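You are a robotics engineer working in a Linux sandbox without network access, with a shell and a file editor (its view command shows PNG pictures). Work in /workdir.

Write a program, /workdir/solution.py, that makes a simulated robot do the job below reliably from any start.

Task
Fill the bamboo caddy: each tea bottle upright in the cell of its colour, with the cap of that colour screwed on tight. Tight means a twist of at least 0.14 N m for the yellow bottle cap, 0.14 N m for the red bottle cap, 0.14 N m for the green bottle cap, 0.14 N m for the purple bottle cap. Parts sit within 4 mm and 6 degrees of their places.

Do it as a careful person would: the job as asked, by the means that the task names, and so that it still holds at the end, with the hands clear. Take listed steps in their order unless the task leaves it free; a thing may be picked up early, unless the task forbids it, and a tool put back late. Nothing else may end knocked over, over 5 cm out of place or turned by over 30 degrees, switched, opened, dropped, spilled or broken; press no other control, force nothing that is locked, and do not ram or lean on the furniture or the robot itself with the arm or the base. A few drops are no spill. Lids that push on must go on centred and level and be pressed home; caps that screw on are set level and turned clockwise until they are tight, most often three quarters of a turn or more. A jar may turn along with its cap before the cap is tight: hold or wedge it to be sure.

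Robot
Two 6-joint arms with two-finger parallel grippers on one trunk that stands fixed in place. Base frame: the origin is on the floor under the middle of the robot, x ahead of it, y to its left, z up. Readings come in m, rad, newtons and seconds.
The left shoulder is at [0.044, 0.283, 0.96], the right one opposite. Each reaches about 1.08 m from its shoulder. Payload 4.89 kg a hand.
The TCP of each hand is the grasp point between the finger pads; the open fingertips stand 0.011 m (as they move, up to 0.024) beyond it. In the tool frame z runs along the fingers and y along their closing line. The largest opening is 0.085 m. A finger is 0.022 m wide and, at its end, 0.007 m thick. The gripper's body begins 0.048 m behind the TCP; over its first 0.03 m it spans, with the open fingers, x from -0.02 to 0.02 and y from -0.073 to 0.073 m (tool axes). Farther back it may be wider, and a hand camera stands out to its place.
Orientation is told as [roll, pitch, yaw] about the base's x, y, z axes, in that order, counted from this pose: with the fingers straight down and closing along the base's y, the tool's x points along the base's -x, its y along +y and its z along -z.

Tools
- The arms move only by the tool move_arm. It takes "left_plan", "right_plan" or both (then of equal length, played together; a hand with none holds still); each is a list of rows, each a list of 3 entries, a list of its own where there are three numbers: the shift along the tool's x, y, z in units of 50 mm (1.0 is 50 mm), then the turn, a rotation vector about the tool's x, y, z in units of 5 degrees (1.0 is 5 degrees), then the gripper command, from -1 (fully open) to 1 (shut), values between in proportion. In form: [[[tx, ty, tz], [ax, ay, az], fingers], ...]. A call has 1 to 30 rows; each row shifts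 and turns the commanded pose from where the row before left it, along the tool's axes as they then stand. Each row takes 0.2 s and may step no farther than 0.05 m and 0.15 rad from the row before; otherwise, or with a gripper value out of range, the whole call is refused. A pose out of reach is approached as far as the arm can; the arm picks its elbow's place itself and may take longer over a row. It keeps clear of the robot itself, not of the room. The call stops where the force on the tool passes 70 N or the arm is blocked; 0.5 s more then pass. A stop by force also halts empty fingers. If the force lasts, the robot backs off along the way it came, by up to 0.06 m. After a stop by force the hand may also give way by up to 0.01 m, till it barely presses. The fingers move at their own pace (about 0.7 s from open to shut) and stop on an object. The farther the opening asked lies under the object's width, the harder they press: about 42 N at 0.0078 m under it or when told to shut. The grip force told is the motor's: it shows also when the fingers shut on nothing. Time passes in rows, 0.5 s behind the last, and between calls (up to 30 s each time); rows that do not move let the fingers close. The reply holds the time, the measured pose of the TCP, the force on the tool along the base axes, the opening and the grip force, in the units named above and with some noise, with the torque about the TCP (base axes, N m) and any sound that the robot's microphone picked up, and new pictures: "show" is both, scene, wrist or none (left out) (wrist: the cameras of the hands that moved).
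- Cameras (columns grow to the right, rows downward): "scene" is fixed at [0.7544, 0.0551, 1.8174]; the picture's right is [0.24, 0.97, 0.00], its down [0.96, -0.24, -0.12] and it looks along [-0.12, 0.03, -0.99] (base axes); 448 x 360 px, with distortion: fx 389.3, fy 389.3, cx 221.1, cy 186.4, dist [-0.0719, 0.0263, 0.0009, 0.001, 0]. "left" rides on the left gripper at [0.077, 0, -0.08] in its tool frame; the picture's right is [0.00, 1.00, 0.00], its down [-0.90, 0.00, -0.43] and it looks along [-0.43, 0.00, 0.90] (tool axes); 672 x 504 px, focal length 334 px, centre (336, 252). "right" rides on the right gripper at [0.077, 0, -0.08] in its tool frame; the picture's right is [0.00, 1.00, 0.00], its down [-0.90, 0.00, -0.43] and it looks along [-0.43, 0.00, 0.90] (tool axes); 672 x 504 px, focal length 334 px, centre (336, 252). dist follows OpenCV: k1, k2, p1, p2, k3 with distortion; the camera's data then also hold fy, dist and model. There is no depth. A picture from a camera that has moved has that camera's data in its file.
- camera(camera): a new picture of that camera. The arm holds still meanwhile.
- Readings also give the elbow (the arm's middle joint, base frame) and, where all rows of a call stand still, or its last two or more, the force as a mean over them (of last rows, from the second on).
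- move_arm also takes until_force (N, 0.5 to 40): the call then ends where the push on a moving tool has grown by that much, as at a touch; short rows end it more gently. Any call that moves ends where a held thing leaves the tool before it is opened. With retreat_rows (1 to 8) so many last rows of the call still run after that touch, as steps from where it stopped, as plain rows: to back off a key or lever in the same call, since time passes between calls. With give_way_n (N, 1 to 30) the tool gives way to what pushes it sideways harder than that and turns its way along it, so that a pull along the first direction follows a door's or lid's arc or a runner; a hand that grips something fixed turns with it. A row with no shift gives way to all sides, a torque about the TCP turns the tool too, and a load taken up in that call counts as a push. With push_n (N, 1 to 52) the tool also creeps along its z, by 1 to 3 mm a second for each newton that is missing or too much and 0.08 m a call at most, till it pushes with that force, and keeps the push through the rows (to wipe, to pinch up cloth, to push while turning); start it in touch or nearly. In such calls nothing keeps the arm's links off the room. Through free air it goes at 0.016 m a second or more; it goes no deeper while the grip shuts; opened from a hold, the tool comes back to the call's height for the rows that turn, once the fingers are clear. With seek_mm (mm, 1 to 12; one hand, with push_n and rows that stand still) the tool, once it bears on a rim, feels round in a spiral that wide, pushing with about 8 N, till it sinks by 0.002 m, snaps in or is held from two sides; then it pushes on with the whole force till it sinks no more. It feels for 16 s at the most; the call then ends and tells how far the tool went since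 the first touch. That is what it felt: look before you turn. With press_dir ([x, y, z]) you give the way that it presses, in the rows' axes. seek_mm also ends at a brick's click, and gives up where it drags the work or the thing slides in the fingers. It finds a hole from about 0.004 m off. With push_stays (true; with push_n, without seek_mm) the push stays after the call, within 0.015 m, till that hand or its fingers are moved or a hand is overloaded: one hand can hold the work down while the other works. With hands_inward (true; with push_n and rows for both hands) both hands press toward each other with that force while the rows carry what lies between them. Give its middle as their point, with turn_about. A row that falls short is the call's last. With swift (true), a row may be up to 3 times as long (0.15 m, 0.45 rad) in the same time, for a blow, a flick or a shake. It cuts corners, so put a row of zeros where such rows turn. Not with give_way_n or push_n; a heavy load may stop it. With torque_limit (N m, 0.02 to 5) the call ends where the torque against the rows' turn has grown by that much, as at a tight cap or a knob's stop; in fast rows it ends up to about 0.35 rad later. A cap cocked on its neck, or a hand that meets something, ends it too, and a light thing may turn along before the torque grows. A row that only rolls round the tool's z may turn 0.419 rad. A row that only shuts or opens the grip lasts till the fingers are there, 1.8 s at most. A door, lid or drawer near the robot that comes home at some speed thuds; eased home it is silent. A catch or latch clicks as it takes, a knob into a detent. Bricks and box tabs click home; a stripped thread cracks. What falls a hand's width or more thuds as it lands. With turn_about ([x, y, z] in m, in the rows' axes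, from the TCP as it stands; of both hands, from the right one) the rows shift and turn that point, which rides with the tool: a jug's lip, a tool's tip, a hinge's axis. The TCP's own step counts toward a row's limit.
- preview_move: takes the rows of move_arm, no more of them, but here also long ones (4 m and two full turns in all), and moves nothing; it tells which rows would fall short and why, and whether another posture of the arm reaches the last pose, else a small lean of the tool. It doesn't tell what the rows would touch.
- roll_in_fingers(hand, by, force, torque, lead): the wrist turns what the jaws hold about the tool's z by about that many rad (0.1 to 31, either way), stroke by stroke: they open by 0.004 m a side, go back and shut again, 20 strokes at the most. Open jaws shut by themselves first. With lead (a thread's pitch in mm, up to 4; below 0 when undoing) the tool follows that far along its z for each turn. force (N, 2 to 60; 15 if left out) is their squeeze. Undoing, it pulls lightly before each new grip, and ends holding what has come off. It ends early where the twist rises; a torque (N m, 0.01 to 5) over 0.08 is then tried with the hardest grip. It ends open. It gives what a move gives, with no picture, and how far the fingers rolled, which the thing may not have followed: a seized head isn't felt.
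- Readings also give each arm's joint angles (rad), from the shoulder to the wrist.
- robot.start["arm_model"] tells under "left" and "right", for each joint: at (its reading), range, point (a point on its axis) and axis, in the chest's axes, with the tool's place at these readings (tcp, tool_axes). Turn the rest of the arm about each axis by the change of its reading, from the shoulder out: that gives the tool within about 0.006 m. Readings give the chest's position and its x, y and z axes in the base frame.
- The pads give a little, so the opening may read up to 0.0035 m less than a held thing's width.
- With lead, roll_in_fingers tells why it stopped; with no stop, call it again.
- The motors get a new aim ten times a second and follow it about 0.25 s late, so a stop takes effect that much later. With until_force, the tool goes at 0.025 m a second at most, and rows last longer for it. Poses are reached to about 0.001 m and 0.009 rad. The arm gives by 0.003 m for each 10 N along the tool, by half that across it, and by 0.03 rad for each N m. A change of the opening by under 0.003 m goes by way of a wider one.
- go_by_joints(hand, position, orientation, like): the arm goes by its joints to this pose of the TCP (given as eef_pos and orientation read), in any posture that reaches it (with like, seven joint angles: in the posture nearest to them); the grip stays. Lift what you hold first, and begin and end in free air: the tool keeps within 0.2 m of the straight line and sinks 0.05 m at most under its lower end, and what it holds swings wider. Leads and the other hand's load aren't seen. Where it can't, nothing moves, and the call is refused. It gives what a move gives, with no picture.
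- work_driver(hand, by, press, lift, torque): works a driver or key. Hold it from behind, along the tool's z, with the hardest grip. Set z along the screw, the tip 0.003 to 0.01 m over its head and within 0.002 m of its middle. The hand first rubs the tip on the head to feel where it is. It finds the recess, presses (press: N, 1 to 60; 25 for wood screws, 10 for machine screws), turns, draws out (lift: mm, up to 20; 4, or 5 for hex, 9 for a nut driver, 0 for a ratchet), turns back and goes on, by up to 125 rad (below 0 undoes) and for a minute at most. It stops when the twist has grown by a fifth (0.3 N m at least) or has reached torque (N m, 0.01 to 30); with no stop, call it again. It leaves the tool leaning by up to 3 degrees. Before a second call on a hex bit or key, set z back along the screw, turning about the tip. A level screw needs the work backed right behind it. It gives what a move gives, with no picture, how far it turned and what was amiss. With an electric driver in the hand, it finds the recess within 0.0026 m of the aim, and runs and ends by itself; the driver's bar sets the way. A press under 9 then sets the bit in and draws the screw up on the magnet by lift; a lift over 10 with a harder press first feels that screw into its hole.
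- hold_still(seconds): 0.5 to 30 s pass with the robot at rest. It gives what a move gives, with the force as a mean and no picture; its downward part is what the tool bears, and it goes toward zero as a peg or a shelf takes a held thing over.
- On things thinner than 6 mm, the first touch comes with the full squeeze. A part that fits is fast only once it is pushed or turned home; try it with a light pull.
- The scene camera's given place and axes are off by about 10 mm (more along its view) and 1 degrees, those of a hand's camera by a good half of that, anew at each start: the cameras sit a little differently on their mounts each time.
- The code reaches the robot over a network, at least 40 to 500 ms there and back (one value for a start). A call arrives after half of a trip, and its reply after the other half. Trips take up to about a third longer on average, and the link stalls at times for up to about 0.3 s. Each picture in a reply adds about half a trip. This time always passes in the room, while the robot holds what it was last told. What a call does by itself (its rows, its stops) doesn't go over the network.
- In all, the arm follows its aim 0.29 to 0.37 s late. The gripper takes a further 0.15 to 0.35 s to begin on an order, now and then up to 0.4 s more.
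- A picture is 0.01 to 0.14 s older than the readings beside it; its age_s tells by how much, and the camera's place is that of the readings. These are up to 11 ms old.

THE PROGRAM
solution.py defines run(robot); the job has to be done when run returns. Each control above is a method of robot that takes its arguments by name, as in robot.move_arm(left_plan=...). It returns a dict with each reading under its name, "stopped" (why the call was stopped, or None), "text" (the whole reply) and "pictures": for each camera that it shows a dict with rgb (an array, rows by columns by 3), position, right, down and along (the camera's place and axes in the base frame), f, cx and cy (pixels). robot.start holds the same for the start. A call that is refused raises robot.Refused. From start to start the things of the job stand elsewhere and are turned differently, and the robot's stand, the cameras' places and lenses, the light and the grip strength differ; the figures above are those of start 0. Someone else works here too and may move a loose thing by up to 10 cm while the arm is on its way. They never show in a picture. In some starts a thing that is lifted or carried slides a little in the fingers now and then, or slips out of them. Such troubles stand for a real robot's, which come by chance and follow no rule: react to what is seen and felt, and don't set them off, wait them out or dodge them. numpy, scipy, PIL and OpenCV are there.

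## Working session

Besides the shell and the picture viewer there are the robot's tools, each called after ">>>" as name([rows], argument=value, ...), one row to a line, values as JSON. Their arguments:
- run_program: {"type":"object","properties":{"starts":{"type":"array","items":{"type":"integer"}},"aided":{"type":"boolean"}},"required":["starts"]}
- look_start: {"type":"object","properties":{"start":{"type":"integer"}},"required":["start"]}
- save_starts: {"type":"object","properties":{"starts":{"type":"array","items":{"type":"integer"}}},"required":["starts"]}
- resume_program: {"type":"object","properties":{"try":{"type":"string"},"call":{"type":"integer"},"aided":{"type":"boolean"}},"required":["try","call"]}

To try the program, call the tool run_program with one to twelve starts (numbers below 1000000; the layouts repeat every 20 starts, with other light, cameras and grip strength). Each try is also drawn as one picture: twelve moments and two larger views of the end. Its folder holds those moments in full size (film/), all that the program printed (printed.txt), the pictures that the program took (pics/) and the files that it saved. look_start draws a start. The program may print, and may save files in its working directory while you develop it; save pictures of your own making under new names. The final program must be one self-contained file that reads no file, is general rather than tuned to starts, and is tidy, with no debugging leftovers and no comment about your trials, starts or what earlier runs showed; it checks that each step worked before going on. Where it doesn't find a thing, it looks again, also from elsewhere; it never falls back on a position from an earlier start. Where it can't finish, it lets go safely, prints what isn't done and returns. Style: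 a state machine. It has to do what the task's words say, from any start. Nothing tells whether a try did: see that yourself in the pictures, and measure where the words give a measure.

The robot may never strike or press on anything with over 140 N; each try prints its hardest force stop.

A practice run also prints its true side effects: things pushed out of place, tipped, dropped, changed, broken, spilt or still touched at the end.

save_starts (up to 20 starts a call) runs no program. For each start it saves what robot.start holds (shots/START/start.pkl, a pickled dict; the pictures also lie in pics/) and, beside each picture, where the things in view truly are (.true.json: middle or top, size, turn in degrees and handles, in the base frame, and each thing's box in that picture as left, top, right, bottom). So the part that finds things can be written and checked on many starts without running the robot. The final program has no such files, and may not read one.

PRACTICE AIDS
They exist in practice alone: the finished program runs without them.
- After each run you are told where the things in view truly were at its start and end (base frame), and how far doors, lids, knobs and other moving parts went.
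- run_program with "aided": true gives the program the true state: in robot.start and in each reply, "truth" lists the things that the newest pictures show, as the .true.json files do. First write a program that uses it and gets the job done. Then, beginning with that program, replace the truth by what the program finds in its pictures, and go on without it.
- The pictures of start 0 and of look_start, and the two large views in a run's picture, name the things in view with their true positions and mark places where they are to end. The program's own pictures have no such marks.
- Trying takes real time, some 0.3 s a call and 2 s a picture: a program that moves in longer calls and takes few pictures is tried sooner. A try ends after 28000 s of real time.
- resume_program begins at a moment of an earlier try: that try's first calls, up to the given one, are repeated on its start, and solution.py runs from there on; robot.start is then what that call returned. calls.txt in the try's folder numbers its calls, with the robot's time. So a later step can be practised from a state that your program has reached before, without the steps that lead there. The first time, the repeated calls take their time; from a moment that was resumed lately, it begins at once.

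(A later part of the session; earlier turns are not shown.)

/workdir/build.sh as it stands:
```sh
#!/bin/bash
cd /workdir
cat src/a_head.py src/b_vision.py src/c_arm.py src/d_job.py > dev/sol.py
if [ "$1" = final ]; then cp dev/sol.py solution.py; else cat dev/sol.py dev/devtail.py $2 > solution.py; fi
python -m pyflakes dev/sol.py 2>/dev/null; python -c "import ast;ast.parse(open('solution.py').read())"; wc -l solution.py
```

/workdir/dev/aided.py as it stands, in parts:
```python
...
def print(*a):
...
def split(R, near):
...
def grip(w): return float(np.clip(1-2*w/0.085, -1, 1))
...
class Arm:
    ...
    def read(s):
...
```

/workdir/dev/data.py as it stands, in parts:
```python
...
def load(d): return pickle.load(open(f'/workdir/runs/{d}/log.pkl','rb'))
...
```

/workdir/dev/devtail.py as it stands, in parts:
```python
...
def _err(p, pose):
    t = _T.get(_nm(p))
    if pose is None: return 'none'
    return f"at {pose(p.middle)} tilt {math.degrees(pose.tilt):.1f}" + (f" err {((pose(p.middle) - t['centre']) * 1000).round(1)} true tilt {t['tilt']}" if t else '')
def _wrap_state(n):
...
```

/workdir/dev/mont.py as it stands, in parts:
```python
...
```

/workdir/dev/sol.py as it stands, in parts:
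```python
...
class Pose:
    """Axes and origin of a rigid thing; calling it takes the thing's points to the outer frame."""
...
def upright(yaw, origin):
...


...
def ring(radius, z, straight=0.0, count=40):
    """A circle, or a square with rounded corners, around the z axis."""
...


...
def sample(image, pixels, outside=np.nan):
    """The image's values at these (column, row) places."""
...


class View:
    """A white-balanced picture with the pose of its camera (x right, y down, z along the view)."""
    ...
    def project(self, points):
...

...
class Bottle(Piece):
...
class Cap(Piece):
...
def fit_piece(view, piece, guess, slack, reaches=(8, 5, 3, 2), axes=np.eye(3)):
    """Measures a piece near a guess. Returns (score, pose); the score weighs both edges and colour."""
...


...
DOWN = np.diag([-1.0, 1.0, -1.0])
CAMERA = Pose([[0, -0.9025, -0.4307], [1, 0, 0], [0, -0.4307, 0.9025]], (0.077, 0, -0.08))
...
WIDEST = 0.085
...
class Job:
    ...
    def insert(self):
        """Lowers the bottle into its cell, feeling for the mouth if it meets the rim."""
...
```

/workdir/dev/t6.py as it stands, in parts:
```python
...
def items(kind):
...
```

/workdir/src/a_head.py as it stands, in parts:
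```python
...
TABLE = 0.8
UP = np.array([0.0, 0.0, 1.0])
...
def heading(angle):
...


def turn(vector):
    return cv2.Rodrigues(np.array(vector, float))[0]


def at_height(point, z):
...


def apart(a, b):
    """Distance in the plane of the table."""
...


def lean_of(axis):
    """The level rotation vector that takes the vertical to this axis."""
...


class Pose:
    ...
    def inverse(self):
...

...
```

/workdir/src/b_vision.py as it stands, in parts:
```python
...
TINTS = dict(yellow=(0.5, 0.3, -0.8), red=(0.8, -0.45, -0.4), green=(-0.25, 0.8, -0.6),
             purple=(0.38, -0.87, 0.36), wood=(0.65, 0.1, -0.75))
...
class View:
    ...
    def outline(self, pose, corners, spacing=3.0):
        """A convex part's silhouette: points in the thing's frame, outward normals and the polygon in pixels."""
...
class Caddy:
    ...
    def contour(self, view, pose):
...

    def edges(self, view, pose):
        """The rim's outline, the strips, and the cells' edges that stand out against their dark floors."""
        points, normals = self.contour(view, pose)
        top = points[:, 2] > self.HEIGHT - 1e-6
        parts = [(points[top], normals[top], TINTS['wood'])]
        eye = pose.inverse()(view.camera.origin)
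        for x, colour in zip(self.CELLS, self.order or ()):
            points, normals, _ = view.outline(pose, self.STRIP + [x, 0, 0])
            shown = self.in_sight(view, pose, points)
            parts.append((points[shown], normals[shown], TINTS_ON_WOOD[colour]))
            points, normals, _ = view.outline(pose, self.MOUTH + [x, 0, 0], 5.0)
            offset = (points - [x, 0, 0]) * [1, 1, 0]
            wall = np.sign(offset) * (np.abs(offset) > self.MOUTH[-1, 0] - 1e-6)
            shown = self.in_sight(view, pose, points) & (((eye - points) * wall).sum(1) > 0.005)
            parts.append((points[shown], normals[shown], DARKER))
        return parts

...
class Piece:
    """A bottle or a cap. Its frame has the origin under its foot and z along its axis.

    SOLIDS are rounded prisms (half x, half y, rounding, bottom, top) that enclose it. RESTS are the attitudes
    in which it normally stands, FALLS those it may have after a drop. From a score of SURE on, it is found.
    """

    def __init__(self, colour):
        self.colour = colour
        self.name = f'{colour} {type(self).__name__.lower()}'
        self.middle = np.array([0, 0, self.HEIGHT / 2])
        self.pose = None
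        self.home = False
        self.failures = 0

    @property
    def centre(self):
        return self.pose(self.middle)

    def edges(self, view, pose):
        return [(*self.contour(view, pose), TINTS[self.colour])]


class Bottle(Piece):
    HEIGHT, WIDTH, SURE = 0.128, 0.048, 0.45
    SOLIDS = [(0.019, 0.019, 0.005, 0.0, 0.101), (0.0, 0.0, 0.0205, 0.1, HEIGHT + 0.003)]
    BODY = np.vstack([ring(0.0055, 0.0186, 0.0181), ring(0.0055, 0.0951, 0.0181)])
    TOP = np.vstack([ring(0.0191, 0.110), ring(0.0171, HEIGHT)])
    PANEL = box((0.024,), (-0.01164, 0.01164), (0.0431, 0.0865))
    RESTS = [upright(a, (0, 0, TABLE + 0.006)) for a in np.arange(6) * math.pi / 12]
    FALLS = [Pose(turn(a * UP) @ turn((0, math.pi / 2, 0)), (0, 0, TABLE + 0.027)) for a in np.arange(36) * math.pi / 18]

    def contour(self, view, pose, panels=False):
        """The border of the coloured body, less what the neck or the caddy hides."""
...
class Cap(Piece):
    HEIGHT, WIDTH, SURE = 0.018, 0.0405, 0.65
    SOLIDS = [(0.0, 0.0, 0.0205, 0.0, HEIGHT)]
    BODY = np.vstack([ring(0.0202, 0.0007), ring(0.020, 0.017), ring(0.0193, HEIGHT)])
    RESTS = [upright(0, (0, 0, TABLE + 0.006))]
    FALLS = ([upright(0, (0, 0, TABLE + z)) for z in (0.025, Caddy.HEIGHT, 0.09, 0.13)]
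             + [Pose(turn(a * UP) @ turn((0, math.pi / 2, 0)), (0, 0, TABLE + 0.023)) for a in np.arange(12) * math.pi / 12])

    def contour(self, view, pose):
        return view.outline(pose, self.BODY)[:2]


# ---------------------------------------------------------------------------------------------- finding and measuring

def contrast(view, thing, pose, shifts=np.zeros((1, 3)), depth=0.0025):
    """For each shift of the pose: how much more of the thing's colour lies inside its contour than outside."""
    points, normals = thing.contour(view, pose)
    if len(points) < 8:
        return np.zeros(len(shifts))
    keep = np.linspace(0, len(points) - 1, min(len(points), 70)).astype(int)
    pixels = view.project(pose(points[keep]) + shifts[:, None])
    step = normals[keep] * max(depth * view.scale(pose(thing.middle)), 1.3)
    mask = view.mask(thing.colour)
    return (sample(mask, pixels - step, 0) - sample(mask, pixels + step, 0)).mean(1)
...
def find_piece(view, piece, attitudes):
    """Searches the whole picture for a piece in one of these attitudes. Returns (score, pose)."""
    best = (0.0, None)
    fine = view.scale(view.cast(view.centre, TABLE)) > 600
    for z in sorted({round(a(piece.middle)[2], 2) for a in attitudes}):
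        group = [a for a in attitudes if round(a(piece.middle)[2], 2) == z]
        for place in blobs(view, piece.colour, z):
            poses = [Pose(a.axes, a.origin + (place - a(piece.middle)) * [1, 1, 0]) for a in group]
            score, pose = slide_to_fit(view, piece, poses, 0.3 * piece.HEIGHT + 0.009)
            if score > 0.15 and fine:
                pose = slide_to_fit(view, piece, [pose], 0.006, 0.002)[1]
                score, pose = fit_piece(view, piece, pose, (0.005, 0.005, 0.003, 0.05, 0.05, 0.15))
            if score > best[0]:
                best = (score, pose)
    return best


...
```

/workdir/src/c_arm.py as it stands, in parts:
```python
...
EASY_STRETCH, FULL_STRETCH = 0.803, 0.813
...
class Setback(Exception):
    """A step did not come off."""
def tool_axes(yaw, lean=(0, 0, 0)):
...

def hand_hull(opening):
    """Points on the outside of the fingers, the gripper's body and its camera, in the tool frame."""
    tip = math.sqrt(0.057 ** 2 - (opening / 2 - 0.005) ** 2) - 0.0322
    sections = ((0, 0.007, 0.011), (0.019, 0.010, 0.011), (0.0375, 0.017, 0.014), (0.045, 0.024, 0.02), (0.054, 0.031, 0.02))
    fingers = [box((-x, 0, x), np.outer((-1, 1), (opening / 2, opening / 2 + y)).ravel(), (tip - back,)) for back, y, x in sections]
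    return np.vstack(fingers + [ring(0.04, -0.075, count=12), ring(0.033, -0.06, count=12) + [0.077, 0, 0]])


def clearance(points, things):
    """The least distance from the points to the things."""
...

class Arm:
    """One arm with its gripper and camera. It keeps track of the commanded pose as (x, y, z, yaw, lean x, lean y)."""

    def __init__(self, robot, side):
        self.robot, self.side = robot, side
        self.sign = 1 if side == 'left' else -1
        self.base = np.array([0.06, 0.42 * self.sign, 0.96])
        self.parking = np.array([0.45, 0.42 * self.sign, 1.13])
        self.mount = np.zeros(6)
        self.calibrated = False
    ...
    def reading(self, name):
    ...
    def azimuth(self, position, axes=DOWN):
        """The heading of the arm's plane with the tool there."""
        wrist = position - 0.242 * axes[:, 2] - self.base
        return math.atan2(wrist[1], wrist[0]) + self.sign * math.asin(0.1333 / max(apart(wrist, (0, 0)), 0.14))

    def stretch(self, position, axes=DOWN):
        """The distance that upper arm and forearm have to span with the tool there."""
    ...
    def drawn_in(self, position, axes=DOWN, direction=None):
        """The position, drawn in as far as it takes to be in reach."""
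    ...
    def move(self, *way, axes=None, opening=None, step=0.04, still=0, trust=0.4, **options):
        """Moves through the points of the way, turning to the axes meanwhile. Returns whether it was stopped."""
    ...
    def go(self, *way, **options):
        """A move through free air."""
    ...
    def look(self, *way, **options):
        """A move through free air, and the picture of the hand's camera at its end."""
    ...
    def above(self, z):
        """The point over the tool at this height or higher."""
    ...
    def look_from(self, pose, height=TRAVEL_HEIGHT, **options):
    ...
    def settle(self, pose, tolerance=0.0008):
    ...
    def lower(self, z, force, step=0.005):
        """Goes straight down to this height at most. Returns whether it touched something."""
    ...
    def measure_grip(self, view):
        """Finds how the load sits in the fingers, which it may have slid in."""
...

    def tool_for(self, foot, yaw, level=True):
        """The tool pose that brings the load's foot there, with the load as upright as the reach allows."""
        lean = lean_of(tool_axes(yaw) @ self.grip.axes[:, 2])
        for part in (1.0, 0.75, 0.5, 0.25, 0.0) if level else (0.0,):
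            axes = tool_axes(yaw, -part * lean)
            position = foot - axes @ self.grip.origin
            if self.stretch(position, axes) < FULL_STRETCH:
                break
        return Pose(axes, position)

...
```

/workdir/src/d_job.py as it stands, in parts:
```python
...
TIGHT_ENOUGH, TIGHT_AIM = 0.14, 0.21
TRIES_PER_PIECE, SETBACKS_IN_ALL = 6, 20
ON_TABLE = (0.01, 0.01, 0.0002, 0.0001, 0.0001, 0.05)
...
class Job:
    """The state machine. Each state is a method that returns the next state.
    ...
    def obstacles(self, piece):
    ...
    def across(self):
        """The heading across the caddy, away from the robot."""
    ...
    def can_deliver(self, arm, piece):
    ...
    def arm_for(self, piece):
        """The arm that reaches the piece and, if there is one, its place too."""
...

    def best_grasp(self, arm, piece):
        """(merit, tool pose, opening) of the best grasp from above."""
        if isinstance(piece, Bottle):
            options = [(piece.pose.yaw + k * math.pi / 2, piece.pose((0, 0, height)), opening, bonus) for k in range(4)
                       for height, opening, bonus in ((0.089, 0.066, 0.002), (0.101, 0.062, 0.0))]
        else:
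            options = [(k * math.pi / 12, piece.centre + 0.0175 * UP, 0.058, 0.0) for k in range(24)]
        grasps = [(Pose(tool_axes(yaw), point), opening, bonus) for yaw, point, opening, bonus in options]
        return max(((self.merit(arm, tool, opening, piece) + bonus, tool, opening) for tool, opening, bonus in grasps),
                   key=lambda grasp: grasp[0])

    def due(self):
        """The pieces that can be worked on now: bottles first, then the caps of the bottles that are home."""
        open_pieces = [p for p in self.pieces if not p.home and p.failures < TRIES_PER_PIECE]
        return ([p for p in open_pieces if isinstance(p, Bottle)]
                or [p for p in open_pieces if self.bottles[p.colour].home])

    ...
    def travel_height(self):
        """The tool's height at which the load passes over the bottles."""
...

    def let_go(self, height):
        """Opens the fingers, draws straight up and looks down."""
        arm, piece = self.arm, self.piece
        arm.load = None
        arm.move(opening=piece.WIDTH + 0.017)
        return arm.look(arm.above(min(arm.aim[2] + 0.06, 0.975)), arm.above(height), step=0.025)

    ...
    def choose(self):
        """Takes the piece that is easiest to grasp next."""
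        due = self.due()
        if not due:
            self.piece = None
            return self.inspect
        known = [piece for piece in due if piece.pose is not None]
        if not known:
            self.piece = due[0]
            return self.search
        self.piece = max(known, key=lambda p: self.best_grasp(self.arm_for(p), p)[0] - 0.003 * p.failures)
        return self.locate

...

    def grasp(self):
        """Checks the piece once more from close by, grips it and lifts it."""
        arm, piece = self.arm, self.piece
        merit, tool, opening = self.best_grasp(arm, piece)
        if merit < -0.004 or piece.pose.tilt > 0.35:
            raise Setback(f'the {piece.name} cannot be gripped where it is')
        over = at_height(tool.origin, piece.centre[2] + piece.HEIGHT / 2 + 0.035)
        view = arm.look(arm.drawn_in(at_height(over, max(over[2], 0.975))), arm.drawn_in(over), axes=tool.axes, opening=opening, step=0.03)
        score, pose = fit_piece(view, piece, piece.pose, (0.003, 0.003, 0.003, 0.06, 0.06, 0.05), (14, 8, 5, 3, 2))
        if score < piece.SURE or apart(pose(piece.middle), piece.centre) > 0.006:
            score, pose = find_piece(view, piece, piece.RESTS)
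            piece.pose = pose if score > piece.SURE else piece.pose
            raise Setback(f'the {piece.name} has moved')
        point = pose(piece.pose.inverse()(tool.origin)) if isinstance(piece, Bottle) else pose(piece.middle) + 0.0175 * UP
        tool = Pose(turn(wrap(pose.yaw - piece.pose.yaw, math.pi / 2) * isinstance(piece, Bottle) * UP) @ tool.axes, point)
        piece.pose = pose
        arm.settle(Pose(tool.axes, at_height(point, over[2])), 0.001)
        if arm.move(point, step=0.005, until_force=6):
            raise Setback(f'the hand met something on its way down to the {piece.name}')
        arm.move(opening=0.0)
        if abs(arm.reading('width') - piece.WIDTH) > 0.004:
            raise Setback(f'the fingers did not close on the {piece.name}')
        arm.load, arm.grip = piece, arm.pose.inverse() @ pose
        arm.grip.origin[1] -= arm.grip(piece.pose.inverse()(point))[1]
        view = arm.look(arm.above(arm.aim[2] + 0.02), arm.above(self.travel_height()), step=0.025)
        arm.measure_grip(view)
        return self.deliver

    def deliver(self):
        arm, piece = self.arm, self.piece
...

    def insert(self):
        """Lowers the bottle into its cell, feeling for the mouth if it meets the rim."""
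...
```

View /workdir/dev/v.png

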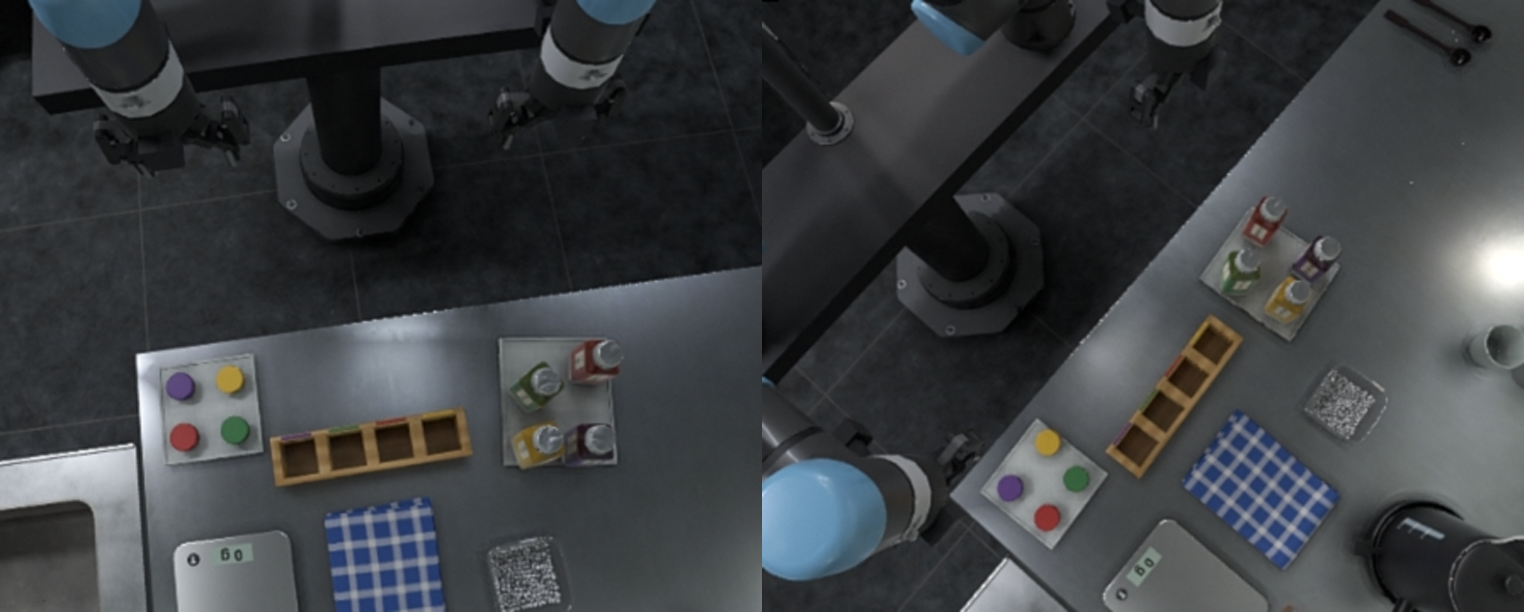

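```bash
cd /workdir; cat > dev/n.py <<'EOF'
import sys,pickle,glob; sys.path.insert(0,'dev')
from sol import *
from mont import mont
np.set_printoptions(precision=2,suppress=True,linewidth=220)
TEA=dict(yellow='chrysanthemum', red='hawthorn', green='mint', purple='mulberry')
def LD(d): return pickle.load(open(f'runs/{d}/log.pkl','rb'))
def TOOL(l):
    h=l['hand']; return Pose(Rotation.from_euler('xyz', l['r'][h+'_orientation']).as_matrix() @ DOWN, l['r'][h+'_eef_pos'])
def V(l):
    pc=l['pic']
    if l['hand']=='scene': return View(pc,Pose(np.array([pc['right'],pc['down'],pc['along']]).T,pc['position']),np.zeros(6))
    return View(pc,TOOL(l)@CAMERA,l['mount'])
def name(p): return TEA[p.colour]+' tea bottle' if isinstance(p,Bottle) else p.colour+' bottle cap'
def piece(n): return Cap(n.split()[0]) if n.endswith('cap') else Bottle({v:k for k,v in TEA.items()}[n.split()[0]])
EOF
cat > dev/h1.py <<'EOF'
from n import *
R=np.arange(0,0.0221,0.0015)
for d in sorted(glob.glob('runs/013*')):
    L=LD(d[5:])
    for i,l in enumerate(L):
        if l['tag'] in('locate','grasp') and l['piece'].endswith('cap') and l['hand']!='scene':
            pc=piece(l['piece']); v=V(l); t=l['all'][l['piece']]
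            s,p=fit_piece(v,pc,upright(0,np.array(t['centre'])-pc.middle),(0.003,0.003,0.003,0.06,0.06,0.05))
            val=v.rgb.max(2)
            prof=np.array([sample(val,v.project(p(ring(r,0.018)))) for r in R])
            ref=sample(val,v.project(p(ring(0.0183,0.018))))
            print(d[-2:],i,l['tag'][:3],pc.colour[:3],t['tilt'],round(s,2),int(np.median(ref)),np.median(prof/ref,1))
EOF
python dev/h1.py | awk 'NR<=14 || / 180 /'
```

```text
41 39 loc red 0 0.97 154 [1.02 1.02 1.02 1.02 1.01 1.02 1.01 1.01 1.01 1.01 1.01 1.01 1.01 0.8  0.84]
41 40 gra red 0 1.0 125 [1.   1.   1.02 1.02 1.04 1.04 1.03 1.05 1.05 1.04 1.02 1.01 1.   0.92 0.85]
41 41 gra red 0 0.87 86 [1.46 1.47 1.41 1.36 1.31 1.27 1.22 1.18 1.14 1.1  1.06 1.03 1.01 1.17 0.97]
41 45 loc pur 0 0.95 119 [1.01 1.01 1.   1.   1.   1.   1.   1.   1.01 1.01 1.01 1.01 1.   0.85 1.02]
41 46 gra pur 0 0.99 111 [1.04 1.05 1.05 1.05 1.05 1.06 1.06 1.05 1.05 1.03 1.02 1.02 1.   1.07 1.11]
41 47 gra pur 0 0.88 55 [1.47 1.45 1.4  1.34 1.26 1.24 1.2  1.14 1.11 1.09 1.06 1.05 1.01 1.21 1.08]
41 51 loc gre 0 0.96 106 [1.   1.01 1.   1.   1.   1.   1.   1.   1.   1.   1.   1.01 1.   0.88 1.11]
41 52 gra gre 0 1.0 89 [1.02 1.03 1.02 1.02 1.03 1.04 1.04 1.04 1.04 1.03 1.01 1.   1.   0.97 1.06]
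41 53 gra gre 0 0.92 60 [1.46 1.47 1.42 1.37 1.33 1.27 1.24 1.18 1.13 1.08 1.05 1.04 1.01 1.19 0.97]
41 57 loc yel 0 0.99 187 [1.   1.   1.   1.01 1.   1.   1.01 1.   1.   1.   1.   1.   1.   0.9  0.67]
41 58 gra yel 0 0.99 162 [1.04 1.04 1.04 1.05 1.05 1.05 1.05 1.06 1.05 1.04 1.02 1.01 1.   0.9  0.78]
41 59 gra yel 0 0.86 101 [1.51 1.5  1.42 1.33 1.29 1.23 1.2  1.14 1.11 1.07 1.04 1.02 1.   1.02 1.02]
50 57 loc red 0 1.0 127 [1.02 1.02 1.02 1.01 1.01 1.02 1.01 1.01 1.01 1.01 1.01 1.01 1.   0.84 0.88]
50 58 gra red 0 0.99 109 [1.01 1.02 1.02 1.02 1.02 1.03 1.03 1.04 1.04 1.04 1.03 1.02 1.01 0.92 0.84]
50 82 gra gre 180 0.97 85 [0.68 0.7  0.71 0.73 0.71 0.66 0.6  0.55 0.53 0.43 0.43 0.67 0.92 1.04 0.74]
50 83 loc gre 180 0.93 85 [0.75 0.76 0.72 0.7  0.69 0.66 0.65 0.58 0.56 0.46 0.45 0.65 0.94 1.07 0.92]
50 84 loc gre 180 1.0 77 [0.77 0.8  0.82 0.81 0.78 0.75 0.69 0.66 0.59 0.54 0.51 0.66 0.92 1.07 0.64]
50 85 gra gre 180 0.94 67 [0.73 0.71 0.67 0.6  0.54 0.52 0.49 0.51 0.52 0.56 0.59 0.7  0.94 0.98 0.73]
50 86 gra gre 180 0.83 48 [0.35 0.33 0.3  0.3  0.32 0.34 0.37 0.42 0.47 0.52 0.56 0.77 1.   1.01 1.04]
```

```bash
cd /workdir; mkdir -p dev/v013 && cp src/*.py dev/v013/ && python - <<'EOF'
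import re
def sub(f, a, b):
    s=open(f).read(); assert s.count(a)==1,(f,a,s.count(a)); open(f,'w').write(s.replace(a,b))
A,B,C,D=('src/a_head.py','src/b_vision.py','src/c_arm.py','src/d_job.py')

sub(A,'''def turn(vector):''','''def bearing(vector):
    return math.atan2(vector[1], vector[0])


def turn(vector):''')
sub(A,'''    @property
    def yaw(self):
        level = turn(-lean_of(self.axes[:, 2])) @ self.axes
        return math.atan2(level[1, 0], level[0, 0])
''','''    @property
    def lies(self):
        return abs(self.axes[2, 2]) < math.sqrt(0.5)

    @property
    def stands(self):
        return self.axes[2, 2] >= math.sqrt(0.5)

    @property
    def yaw(self):
        return bearing(turn(-lean_of(self.axes[:, 2])) @ self.axes[:, 0])
''')

sub(B,'''    in which it normally stands, FALLS those it may have after a drop. From a score of SURE on, it is found.
''','''    in which it normally stands, FALLS those it may have after a drop. From a score of SURE on, it is found.
    To be turned over, it is gripped at the height HANDLE on its axis with the hand leaning by LEAN.
''')
sub(B,'''    def edges(self, view, pose):
        return [(*self.contour(view, pose), TINTS[self.colour])]
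''','''    def extent(self, pose, direction):
        """How far it reaches from its middle in a direction that is about along or across its axis."""
        return (self.HEIGHT if abs(pose.axes[:, 2] @ direction) >= math.sqrt(0.5) else self.WIDTH) / 2

    def edges(self, view, pose):
        return [(*self.contour(view, pose), TINTS[self.colour])]

    def right_way_round(self, view, pose):
        return pose
''')
sub(B,'''    HEIGHT, WIDTH, SURE = 0.128, 0.048, 0.45
''','''    HEIGHT, WIDTH, SURE, HANDLE, LEAN = 0.128, 0.048, 0.45, 0.08, 0.88
''')
sub(B,'''    HEIGHT, WIDTH, SURE = 0.018, 0.0405, 0.65
''','''    HEIGHT, WIDTH, SURE, HANDLE, LEAN = 0.018, 0.0405, 0.65, 0.009, 0.96
''')
sub(B,'''        return view.outline(pose, self.BODY)[:2]

''','''        return view.outline(pose, self.BODY)[:2]

    def right_way_round(self, view, pose):
        """The pose, turned end for end if need be: the open side is the one that is darker within its rim."""
        sight = view.camera.origin - pose(self.middle)
        facing = sight @ pose.axes[:, 2] / np.linalg.norm(sight)
        rim, within = (sample(view.hsv[..., 2], view.project(pose(ring(radius, self.HEIGHT * (facing > 0)))), 1)
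                       for radius in (0.0185, 0.013))
        hollow = np.median(within / (rim + 1)) < 0.8
        if abs(facing) > 0.35 and hollow == (facing > 0):
            return pose @ Pose(turn((0, math.pi, 0)), (0, 0, self.HEIGHT))
        return pose

''')
sub(B,'''                score, pose = fit_piece(view, piece, pose, (0.005, 0.005, 0.003, 0.05, 0.05, 0.15))
''','''                score, pose = fit_piece(view, piece, pose, (0.005, 0.005, 0.003, 0.05, 0.05, 0.15))
                pose = piece.right_way_round(view, pose)
''')

sub(C,'''    return np.vstack(fingers + [ring(0.04, -0.075, count=12), ring(0.033, -0.06, count=12) + [0.077, 0, 0]])
''','''    wrist = [ring(radius, z, count=12) for radius, z in ((0.04, -0.075), (0.045, -0.13), (0.05, -0.19), (0.06, -0.25))]
    return np.vstack(fingers + wrist + [ring(0.033, -0.06, count=12) + [0.077, 0, 0]])
''')
sub(C,'''class Arm:
''','''def grasps_from_above(piece, pose):
    """Ways to grip a piece with the fingers straight down, as (tool pose, opening, preference)."""
    middle, axis = pose(piece.middle), pose.axes[:, 2]
    if pose.lies:
        offsets = (0.0, -0.025, 0.02) if isinstance(piece, Bottle) else (0.0,)
        ways = [(bearing(axis) + k * math.pi, middle + offset * axis + 0.011 * UP, piece.WIDTH + 0.02, -0.05 * abs(offset))
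                for k in range(2) for offset in offsets]
    elif isinstance(piece, Bottle):
        ways = [(pose.yaw + k * math.pi / 2, pose((0, 0, height)), opening, preference) for k in range(4)
                for height, opening, preference in ((0.089, 0.066, 0.002), (0.101, 0.062, 0.0))]
    else:
        ways = [(k * math.pi / 12, middle + 0.0175 * UP, 0.058, 0.0) for k in range(24)]
    return [(Pose(tool_axes(yaw), point), opening, preference) for yaw, point, opening, preference in ways]


def leaning_grasp(piece, pose, yaw):
    """The grip on a fallen piece from which a quarter turn of the hand brings it nearer to upright.

    The hand leans toward the piece's top if it lies, else toward the given yaw. The fingertips stay inside
    the piece's outline on the side that it rests on, and on the side that it will rest on.
    """
    yaw = bearing(pose.axes[:, 2]) if pose.lies else yaw
    axes = tool_axes(yaw) @ turn((0, piece.LEAN, 0))
    below, ahead = piece.extent(pose, UP), piece.extent(pose, heading(yaw))
    tips = (at_height(pose((0, 0, piece.HANDLE)), TABLE + below)
            - min(below - 0.003 - 0.011 * math.sin(piece.LEAN), 0.008) * UP
            - min(ahead - 0.003 - 0.011 * math.cos(piece.LEAN), 0.008) * heading(yaw))
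    return Pose(axes, tips - 0.0225 * axes[:, 2]), piece.WIDTH + 0.02, 0.0


class Arm:
''')
sub(C,'''        return math.atan2(wrist[1], wrist[0]) + self.sign''','''        return bearing(wrist) + self.sign''')
s=open(C).read()
s=s[:s.index('    def tool_for(self')]+'''    def underside(self):
        """In the tool's frame: the middle of the side on which the load would rest, and the direction up from it."""
        load = Pose(DOWN @ self.grip.axes, (0, 0, 0))
        axis = load.axes[:, 2]
        up = UP - axis[2] * axis if load.lies else axis[2] * axis
        up = DOWN @ up / np.linalg.norm(up)
        return self.grip(self.load.middle) - self.load.extent(load, UP) * up, up

    def tool_for(self, foot, yaw, level=True):
        """The tool pose that brings the load's underside there, as level as the reach allows."""
        underside, up = self.underside()
        lean = lean_of(tool_axes(yaw) @ up)
        for part in (1.0, 0.75, 0.5, 0.25, 0.0) if level else (0.0,):
            axes = tool_axes(yaw, -part * lean)
            position = foot - axes @ underside
            if self.stretch(position, axes) < FULL_STRETCH:
                break
        return Pose(axes, position)

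    @property
    def foot(self):
        return self.pose(self.underside()[0])


'''
open(C,'w').write(s)

s=open(D).read()
a=s.index('    def best_grasp(self'); b=s.index('    def due(self')
s=s[:a]+'''    def best_grasp(self, arm, piece, grasps):
        """(merit, index) of the best of these grasps."""
        return max((self.merit(arm, tool, opening, piece) + preference, k) for k, (tool, opening, preference) in enumerate(grasps))

'''+s[b:]
s=s.replace('''        self.piece = max(known, key=lambda p: self.best_grasp(self.arm_for(p), p)[0] - 0.003 * p.failures)''',
'''        self.piece = max(known, key=lambda p: self.best_grasp(self.arm_for(p), p, grasps_from_above(p, p.pose))[0] - 0.003 * p.failures)''')
a=s.index('    def let_go(self')
s=s[:a]+'''    def pick_up(self, grasps, height=None):
        """Checks the piece once more from close by, grips it and lifts it. grasps(pose) lists the ways to grip it."""
        arm, piece = self.arm, self.piece
        merit, way = self.best_grasp(arm, piece, grasps(piece.pose))
        if merit < -0.004:
            raise Setback(f'the {piece.name} cannot be gripped where it is')
        tool, opening, _ = grasps(piece.pose)[way]
        rise = piece.centre[2] + piece.extent(piece.pose, UP) + 0.035 - tool.origin[2]
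        back = tool.axes[:, 2] * rise / tool.axes[2, 2]
        over = arm.drawn_in(tool.origin + back, tool.axes)
        high = arm.drawn_in(at_height(over, max(over[2], 0.975 if height is None else height)), tool.axes)
        view = arm.look(high, over, axes=tool.axes, opening=opening, step=0.03)
        score, pose = fit_piece(view, piece, piece.pose, (0.003, 0.003, 0.003, 0.06, 0.06, 0.05), (14, 8, 5, 3, 2))
        if score < piece.SURE or apart(pose(piece.middle), piece.centre) > 0.006:
            score, pose = find_piece(view, piece, piece.RESTS)
            piece.pose = pose if score > piece.SURE else piece.pose
            raise Setback(f'the {piece.name} has moved')
        piece.pose = pose
        tool = min((way[0] for way in grasps(pose)),
                   key=lambda t: np.linalg.norm(t.origin - tool.origin) + 0.1 * np.linalg.norm(t.axes - tool.axes))
        arm.settle(Pose(tool.axes, tool.origin + back), 0.001)
        if arm.move(tool.origin, step=0.005, until_force=6):
            raise Setback(f'the hand met something on its way down to the {piece.name}')
        arm.move(opening=0.0)
        if abs(arm.reading('width') - piece.WIDTH) > 0.004:
            raise Setback(f'the fingers did not close on the {piece.name}')
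        arm.load, arm.grip = piece, arm.pose.inverse() @ pose
        arm.grip.origin[1] -= (arm.pose.inverse()(tool.origin))[1]
        view = arm.look(arm.above(arm.aim[2] + 0.02), arm.above(height or self.travel_height()), step=0.025)
        arm.measure_grip(view)

    def free_spot(self):
        """A place on the bare table and a yaw for the load: where both hands reach it, or where it can be turned over."""
        arm, piece = self.arm, self.piece
        places, room = self.bare
        rated = []
        for place, space in zip(places[room > 0.025], room[room > 0.025]):
            if apart(place, self.caddy.pose.origin) < 0.25:
                space = min(space, clearance((place + 0.012 * UP)[None], self.obstacles(piece)))
                beyond = max(a.stretch(at_height(place, 0.975)) for a in self.arms) - (EASY_STRETCH - 0.02)
                rated.append((min(space, 0.06) - 2 * max(beyond, 0) - 0.03 * abs(place[1]), place))
        if not rated:
            raise Setback('there is no free place on the table')
        options = []
        for rating, place in sorted(rated, key=lambda r: -r[0])[:60:3]:
            for yaw in self.across() + np.arange(16) * math.pi / 8:
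                tool = arm.tool_for(place, yaw)
                load, tools = tool @ arm.grip, [tool]
                if not load.stands:
                    leaning = leaning_grasp(piece, load, yaw)[0]
                    if abs(math.sin(bearing(leaning.axes[:, 2]) - self.across())) < 0.9:
                        continue
                    tools += [leaning, leaning @ Pose(turn((0, -math.pi / 2, 0)), (0, 0, 0))]
                merit = min(self.merit(arm, tool, piece.WIDTH + 0.02, piece) for tool in tools)
                merit = min(merit, clearance(load(piece.BODY[::4]), self.obstacles(piece)))
                options.append((rating + 4 * merit, place, yaw))
        return max(options, key=lambda option: option[0])[1:]

    def put_down(self, place, yaw, height):
        """Sets the load level on the table and lets go."""
        arm, piece = self.arm, self.piece
        tool = arm.tool_for(place, yaw)
        view = arm.look_from(Pose(tool.axes, arm.drawn_in(at_height(tool.origin, height), tool.axes)), height)
        gap = 0.012 if arm.measure_grip(view) else 0.03
        tool = arm.tool_for(place, yaw)
        arm.go(tool.origin + gap * UP, axes=tool.axes)
        if not arm.lower(tool.origin[2] - 0.008, 4, 0.003):
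            places, room = self.bare
            room[np.hypot(*(places - place)[:, :2].T) < 0.04] = 0
            raise Setback('there is no table under the hand')
        load = arm.pose @ arm.grip
        piece.pose = Pose(load.axes, load.origin + (TABLE - arm.foot[2]) * UP)
        self.let_go(height)

'''+s[a:]
a=s.index('    def grasp(self'); b=s.index('    def insert(self')
s=s[:a]+'''    def grasp(self):
        self.pick_up(lambda pose: grasps_from_above(self.piece, pose))
        return self.deliver

    def deliver(self):
        arm, piece = self.arm, self.piece
        sound = abs(arm.reading('width') - piece.WIDTH) < 0.004 and Pose(DOWN @ arm.grip.axes, (0, 0, 0)).tilt < 0.6
        if not sound or not self.can_deliver(arm, piece) or piece.failures >= TRIES_PER_PIECE:
            return self.set_down
        return self.insert if isinstance(piece, Bottle) else self.seat

    def set_down(self):
        """Puts the load on the bare table, for the other hand or for a better grip."""
        piece = self.piece
        self.put_down(*self.free_spot(), self.travel_height())
        piece.failures += 1
        if piece.failures >= TRIES_PER_PIECE:
            return self.choose
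        return self.locate if piece.pose.stands else self.turn_over

    def turn_over(self):
        """Gives a fallen piece a quarter turn: the hand grips it leaning one way and sets it down leaning the other."""
        arm, piece = self.arm, self.piece
        place, yaw, upside_down = at_height(piece.centre, TABLE), arm.aim[3], not piece.pose.lies
        self.pick_up(lambda pose: [leaning_grasp(piece, pose, yaw)], TURNING_HEIGHT)
        self.put_down(place, arm.aim[3], TURNING_HEIGHT)
        return self.turn_over if upside_down and piece.pose.lies else self.locate

'''+s[b:]
s=s.replace("TRIES_PER_PIECE, SETBACKS_IN_ALL = 6, 20","TURNING_HEIGHT = TABLE + 0.125\nTRIES_PER_PIECE, SETBACKS_IN_ALL = 9, 24")
open(D,'w').write(s)
EOF
./build.sh; grep -n "arm.load = None\|arm.load, \|arm.foot" src/d_job.py
```

```text
1338 solution.py
176:        arm.load, arm.grip = piece, arm.pose.inverse() @ pose
221:        piece.pose = Pose(load.axes, load.origin + (TABLE - arm.foot[2]) * UP)
227:        arm.load = None
367:        bottom = arm.aim[2] - (arm.foot[2] - CELL_FLOOR) - 0.006
369:        if touched and arm.foot[2] > CELL_FLOOR + 0.006:
372:        if not touched or abs(arm.foot[2] - CELL_FLOOR) > 0.006:
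400:        touched = arm.lower(arm.aim[2] - (arm.foot[2] - NECK_TOP) - 0.016, 4, 0.003)
401:        if touched and arm.foot[2] > NECK_TOP - 0.0055:
403:        if not touched or arm.foot[2] > NECK_TOP - 0.0055:
405:        cap.pose, arm.load = upright(0, arm.foot), None
406:        if askew or apart(arm.foot, arm.pose.origin) > 0.0015 or arm.grip.origin[2] > 0.029:
468:            arm.load = None
```

```bash
cd /workdir; python - <<'EOF'
def sub(f, a, b):
    s=open(f).read(); assert s.count(a)==1,(f,a,s.count(a)); open(f,'w').write(s.replace(a,b))
D='src/d_job.py'
sub(D,"if askew or apart(arm.foot, arm.pose.origin) > 0.0015","if askew or apart(cap.centre, arm.pose.origin) > 0.0015")
T='dev/devtail.py'
sub(T,'''f" err {((pose(p.middle) - t['centre']) * 1000).round(1)} true tilt {t['tilt']}" if t else '')''','''f" brg {math.degrees(bearing(pose.axes[:, 2])):.0f}" * int(pose.lies) + f" err {((pose(p.middle) - t['centre']) * 1000).round(1)} true tilt {t['tilt']} yaw {t['yaw']}" if t else '')''')
EOF
cat > dev/x_drop.py <<'EOF'
# test rig: lets go of pieces on purpose, to exercise the recovery
import random as _rnd
_G = Job.grasp; _dropped = {}
def _grasp(self):
    nxt = _G(self); p, arm = self.piece, self.arm
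    rng = _rnd.Random(int(abs(self.caddy.pose.origin[0]) * 1e7) + len(_dropped))
    n = sum(isinstance(q, type(p)) for q in _dropped)
    if p in _dropped or n >= 2: return nxt
    _dropped[p] = 1
    place = self.free_spot()[0]
    if isinstance(p, Bottle):
        way = rng.choice([self.across() + math.pi / 2, self.across() - math.pi / 2]) + rng.uniform(-0.5, 0.5)
        if n == 0: place, way = arm.aim[:3].copy(), rng.uniform(-1.6, 1.6)
        axes = turn(0.5 * heading(way + math.pi / 2)) @ arm.axes
        arm.go(arm.drawn_in(at_height(place, 1.0), axes), axes=axes)
        if n: arm.go(at_height(arm.aim, 0.92))
    else:
        arm.go(at_height(place, 0.99), axes=tool_axes(self.across() - arm.sign * -math.pi / 2))
        axes = arm.axes @ turn((0, 1.15, 0))
        arm.go(at_height(place, rng.uniform(0.85, 0.9)), axes=axes)
    arm.load = None; arm.move(opening=WIDEST, still=3); p.pose = upright(0, at_height(arm.aim, TABLE))
    raise Setback('TEST DROP')
_grasp.__name__ = 'grasp'; Job.grasp = _grasp
EOF
./build.sh dev dev/x_drop.py
```

```text
1361 solution.py
```

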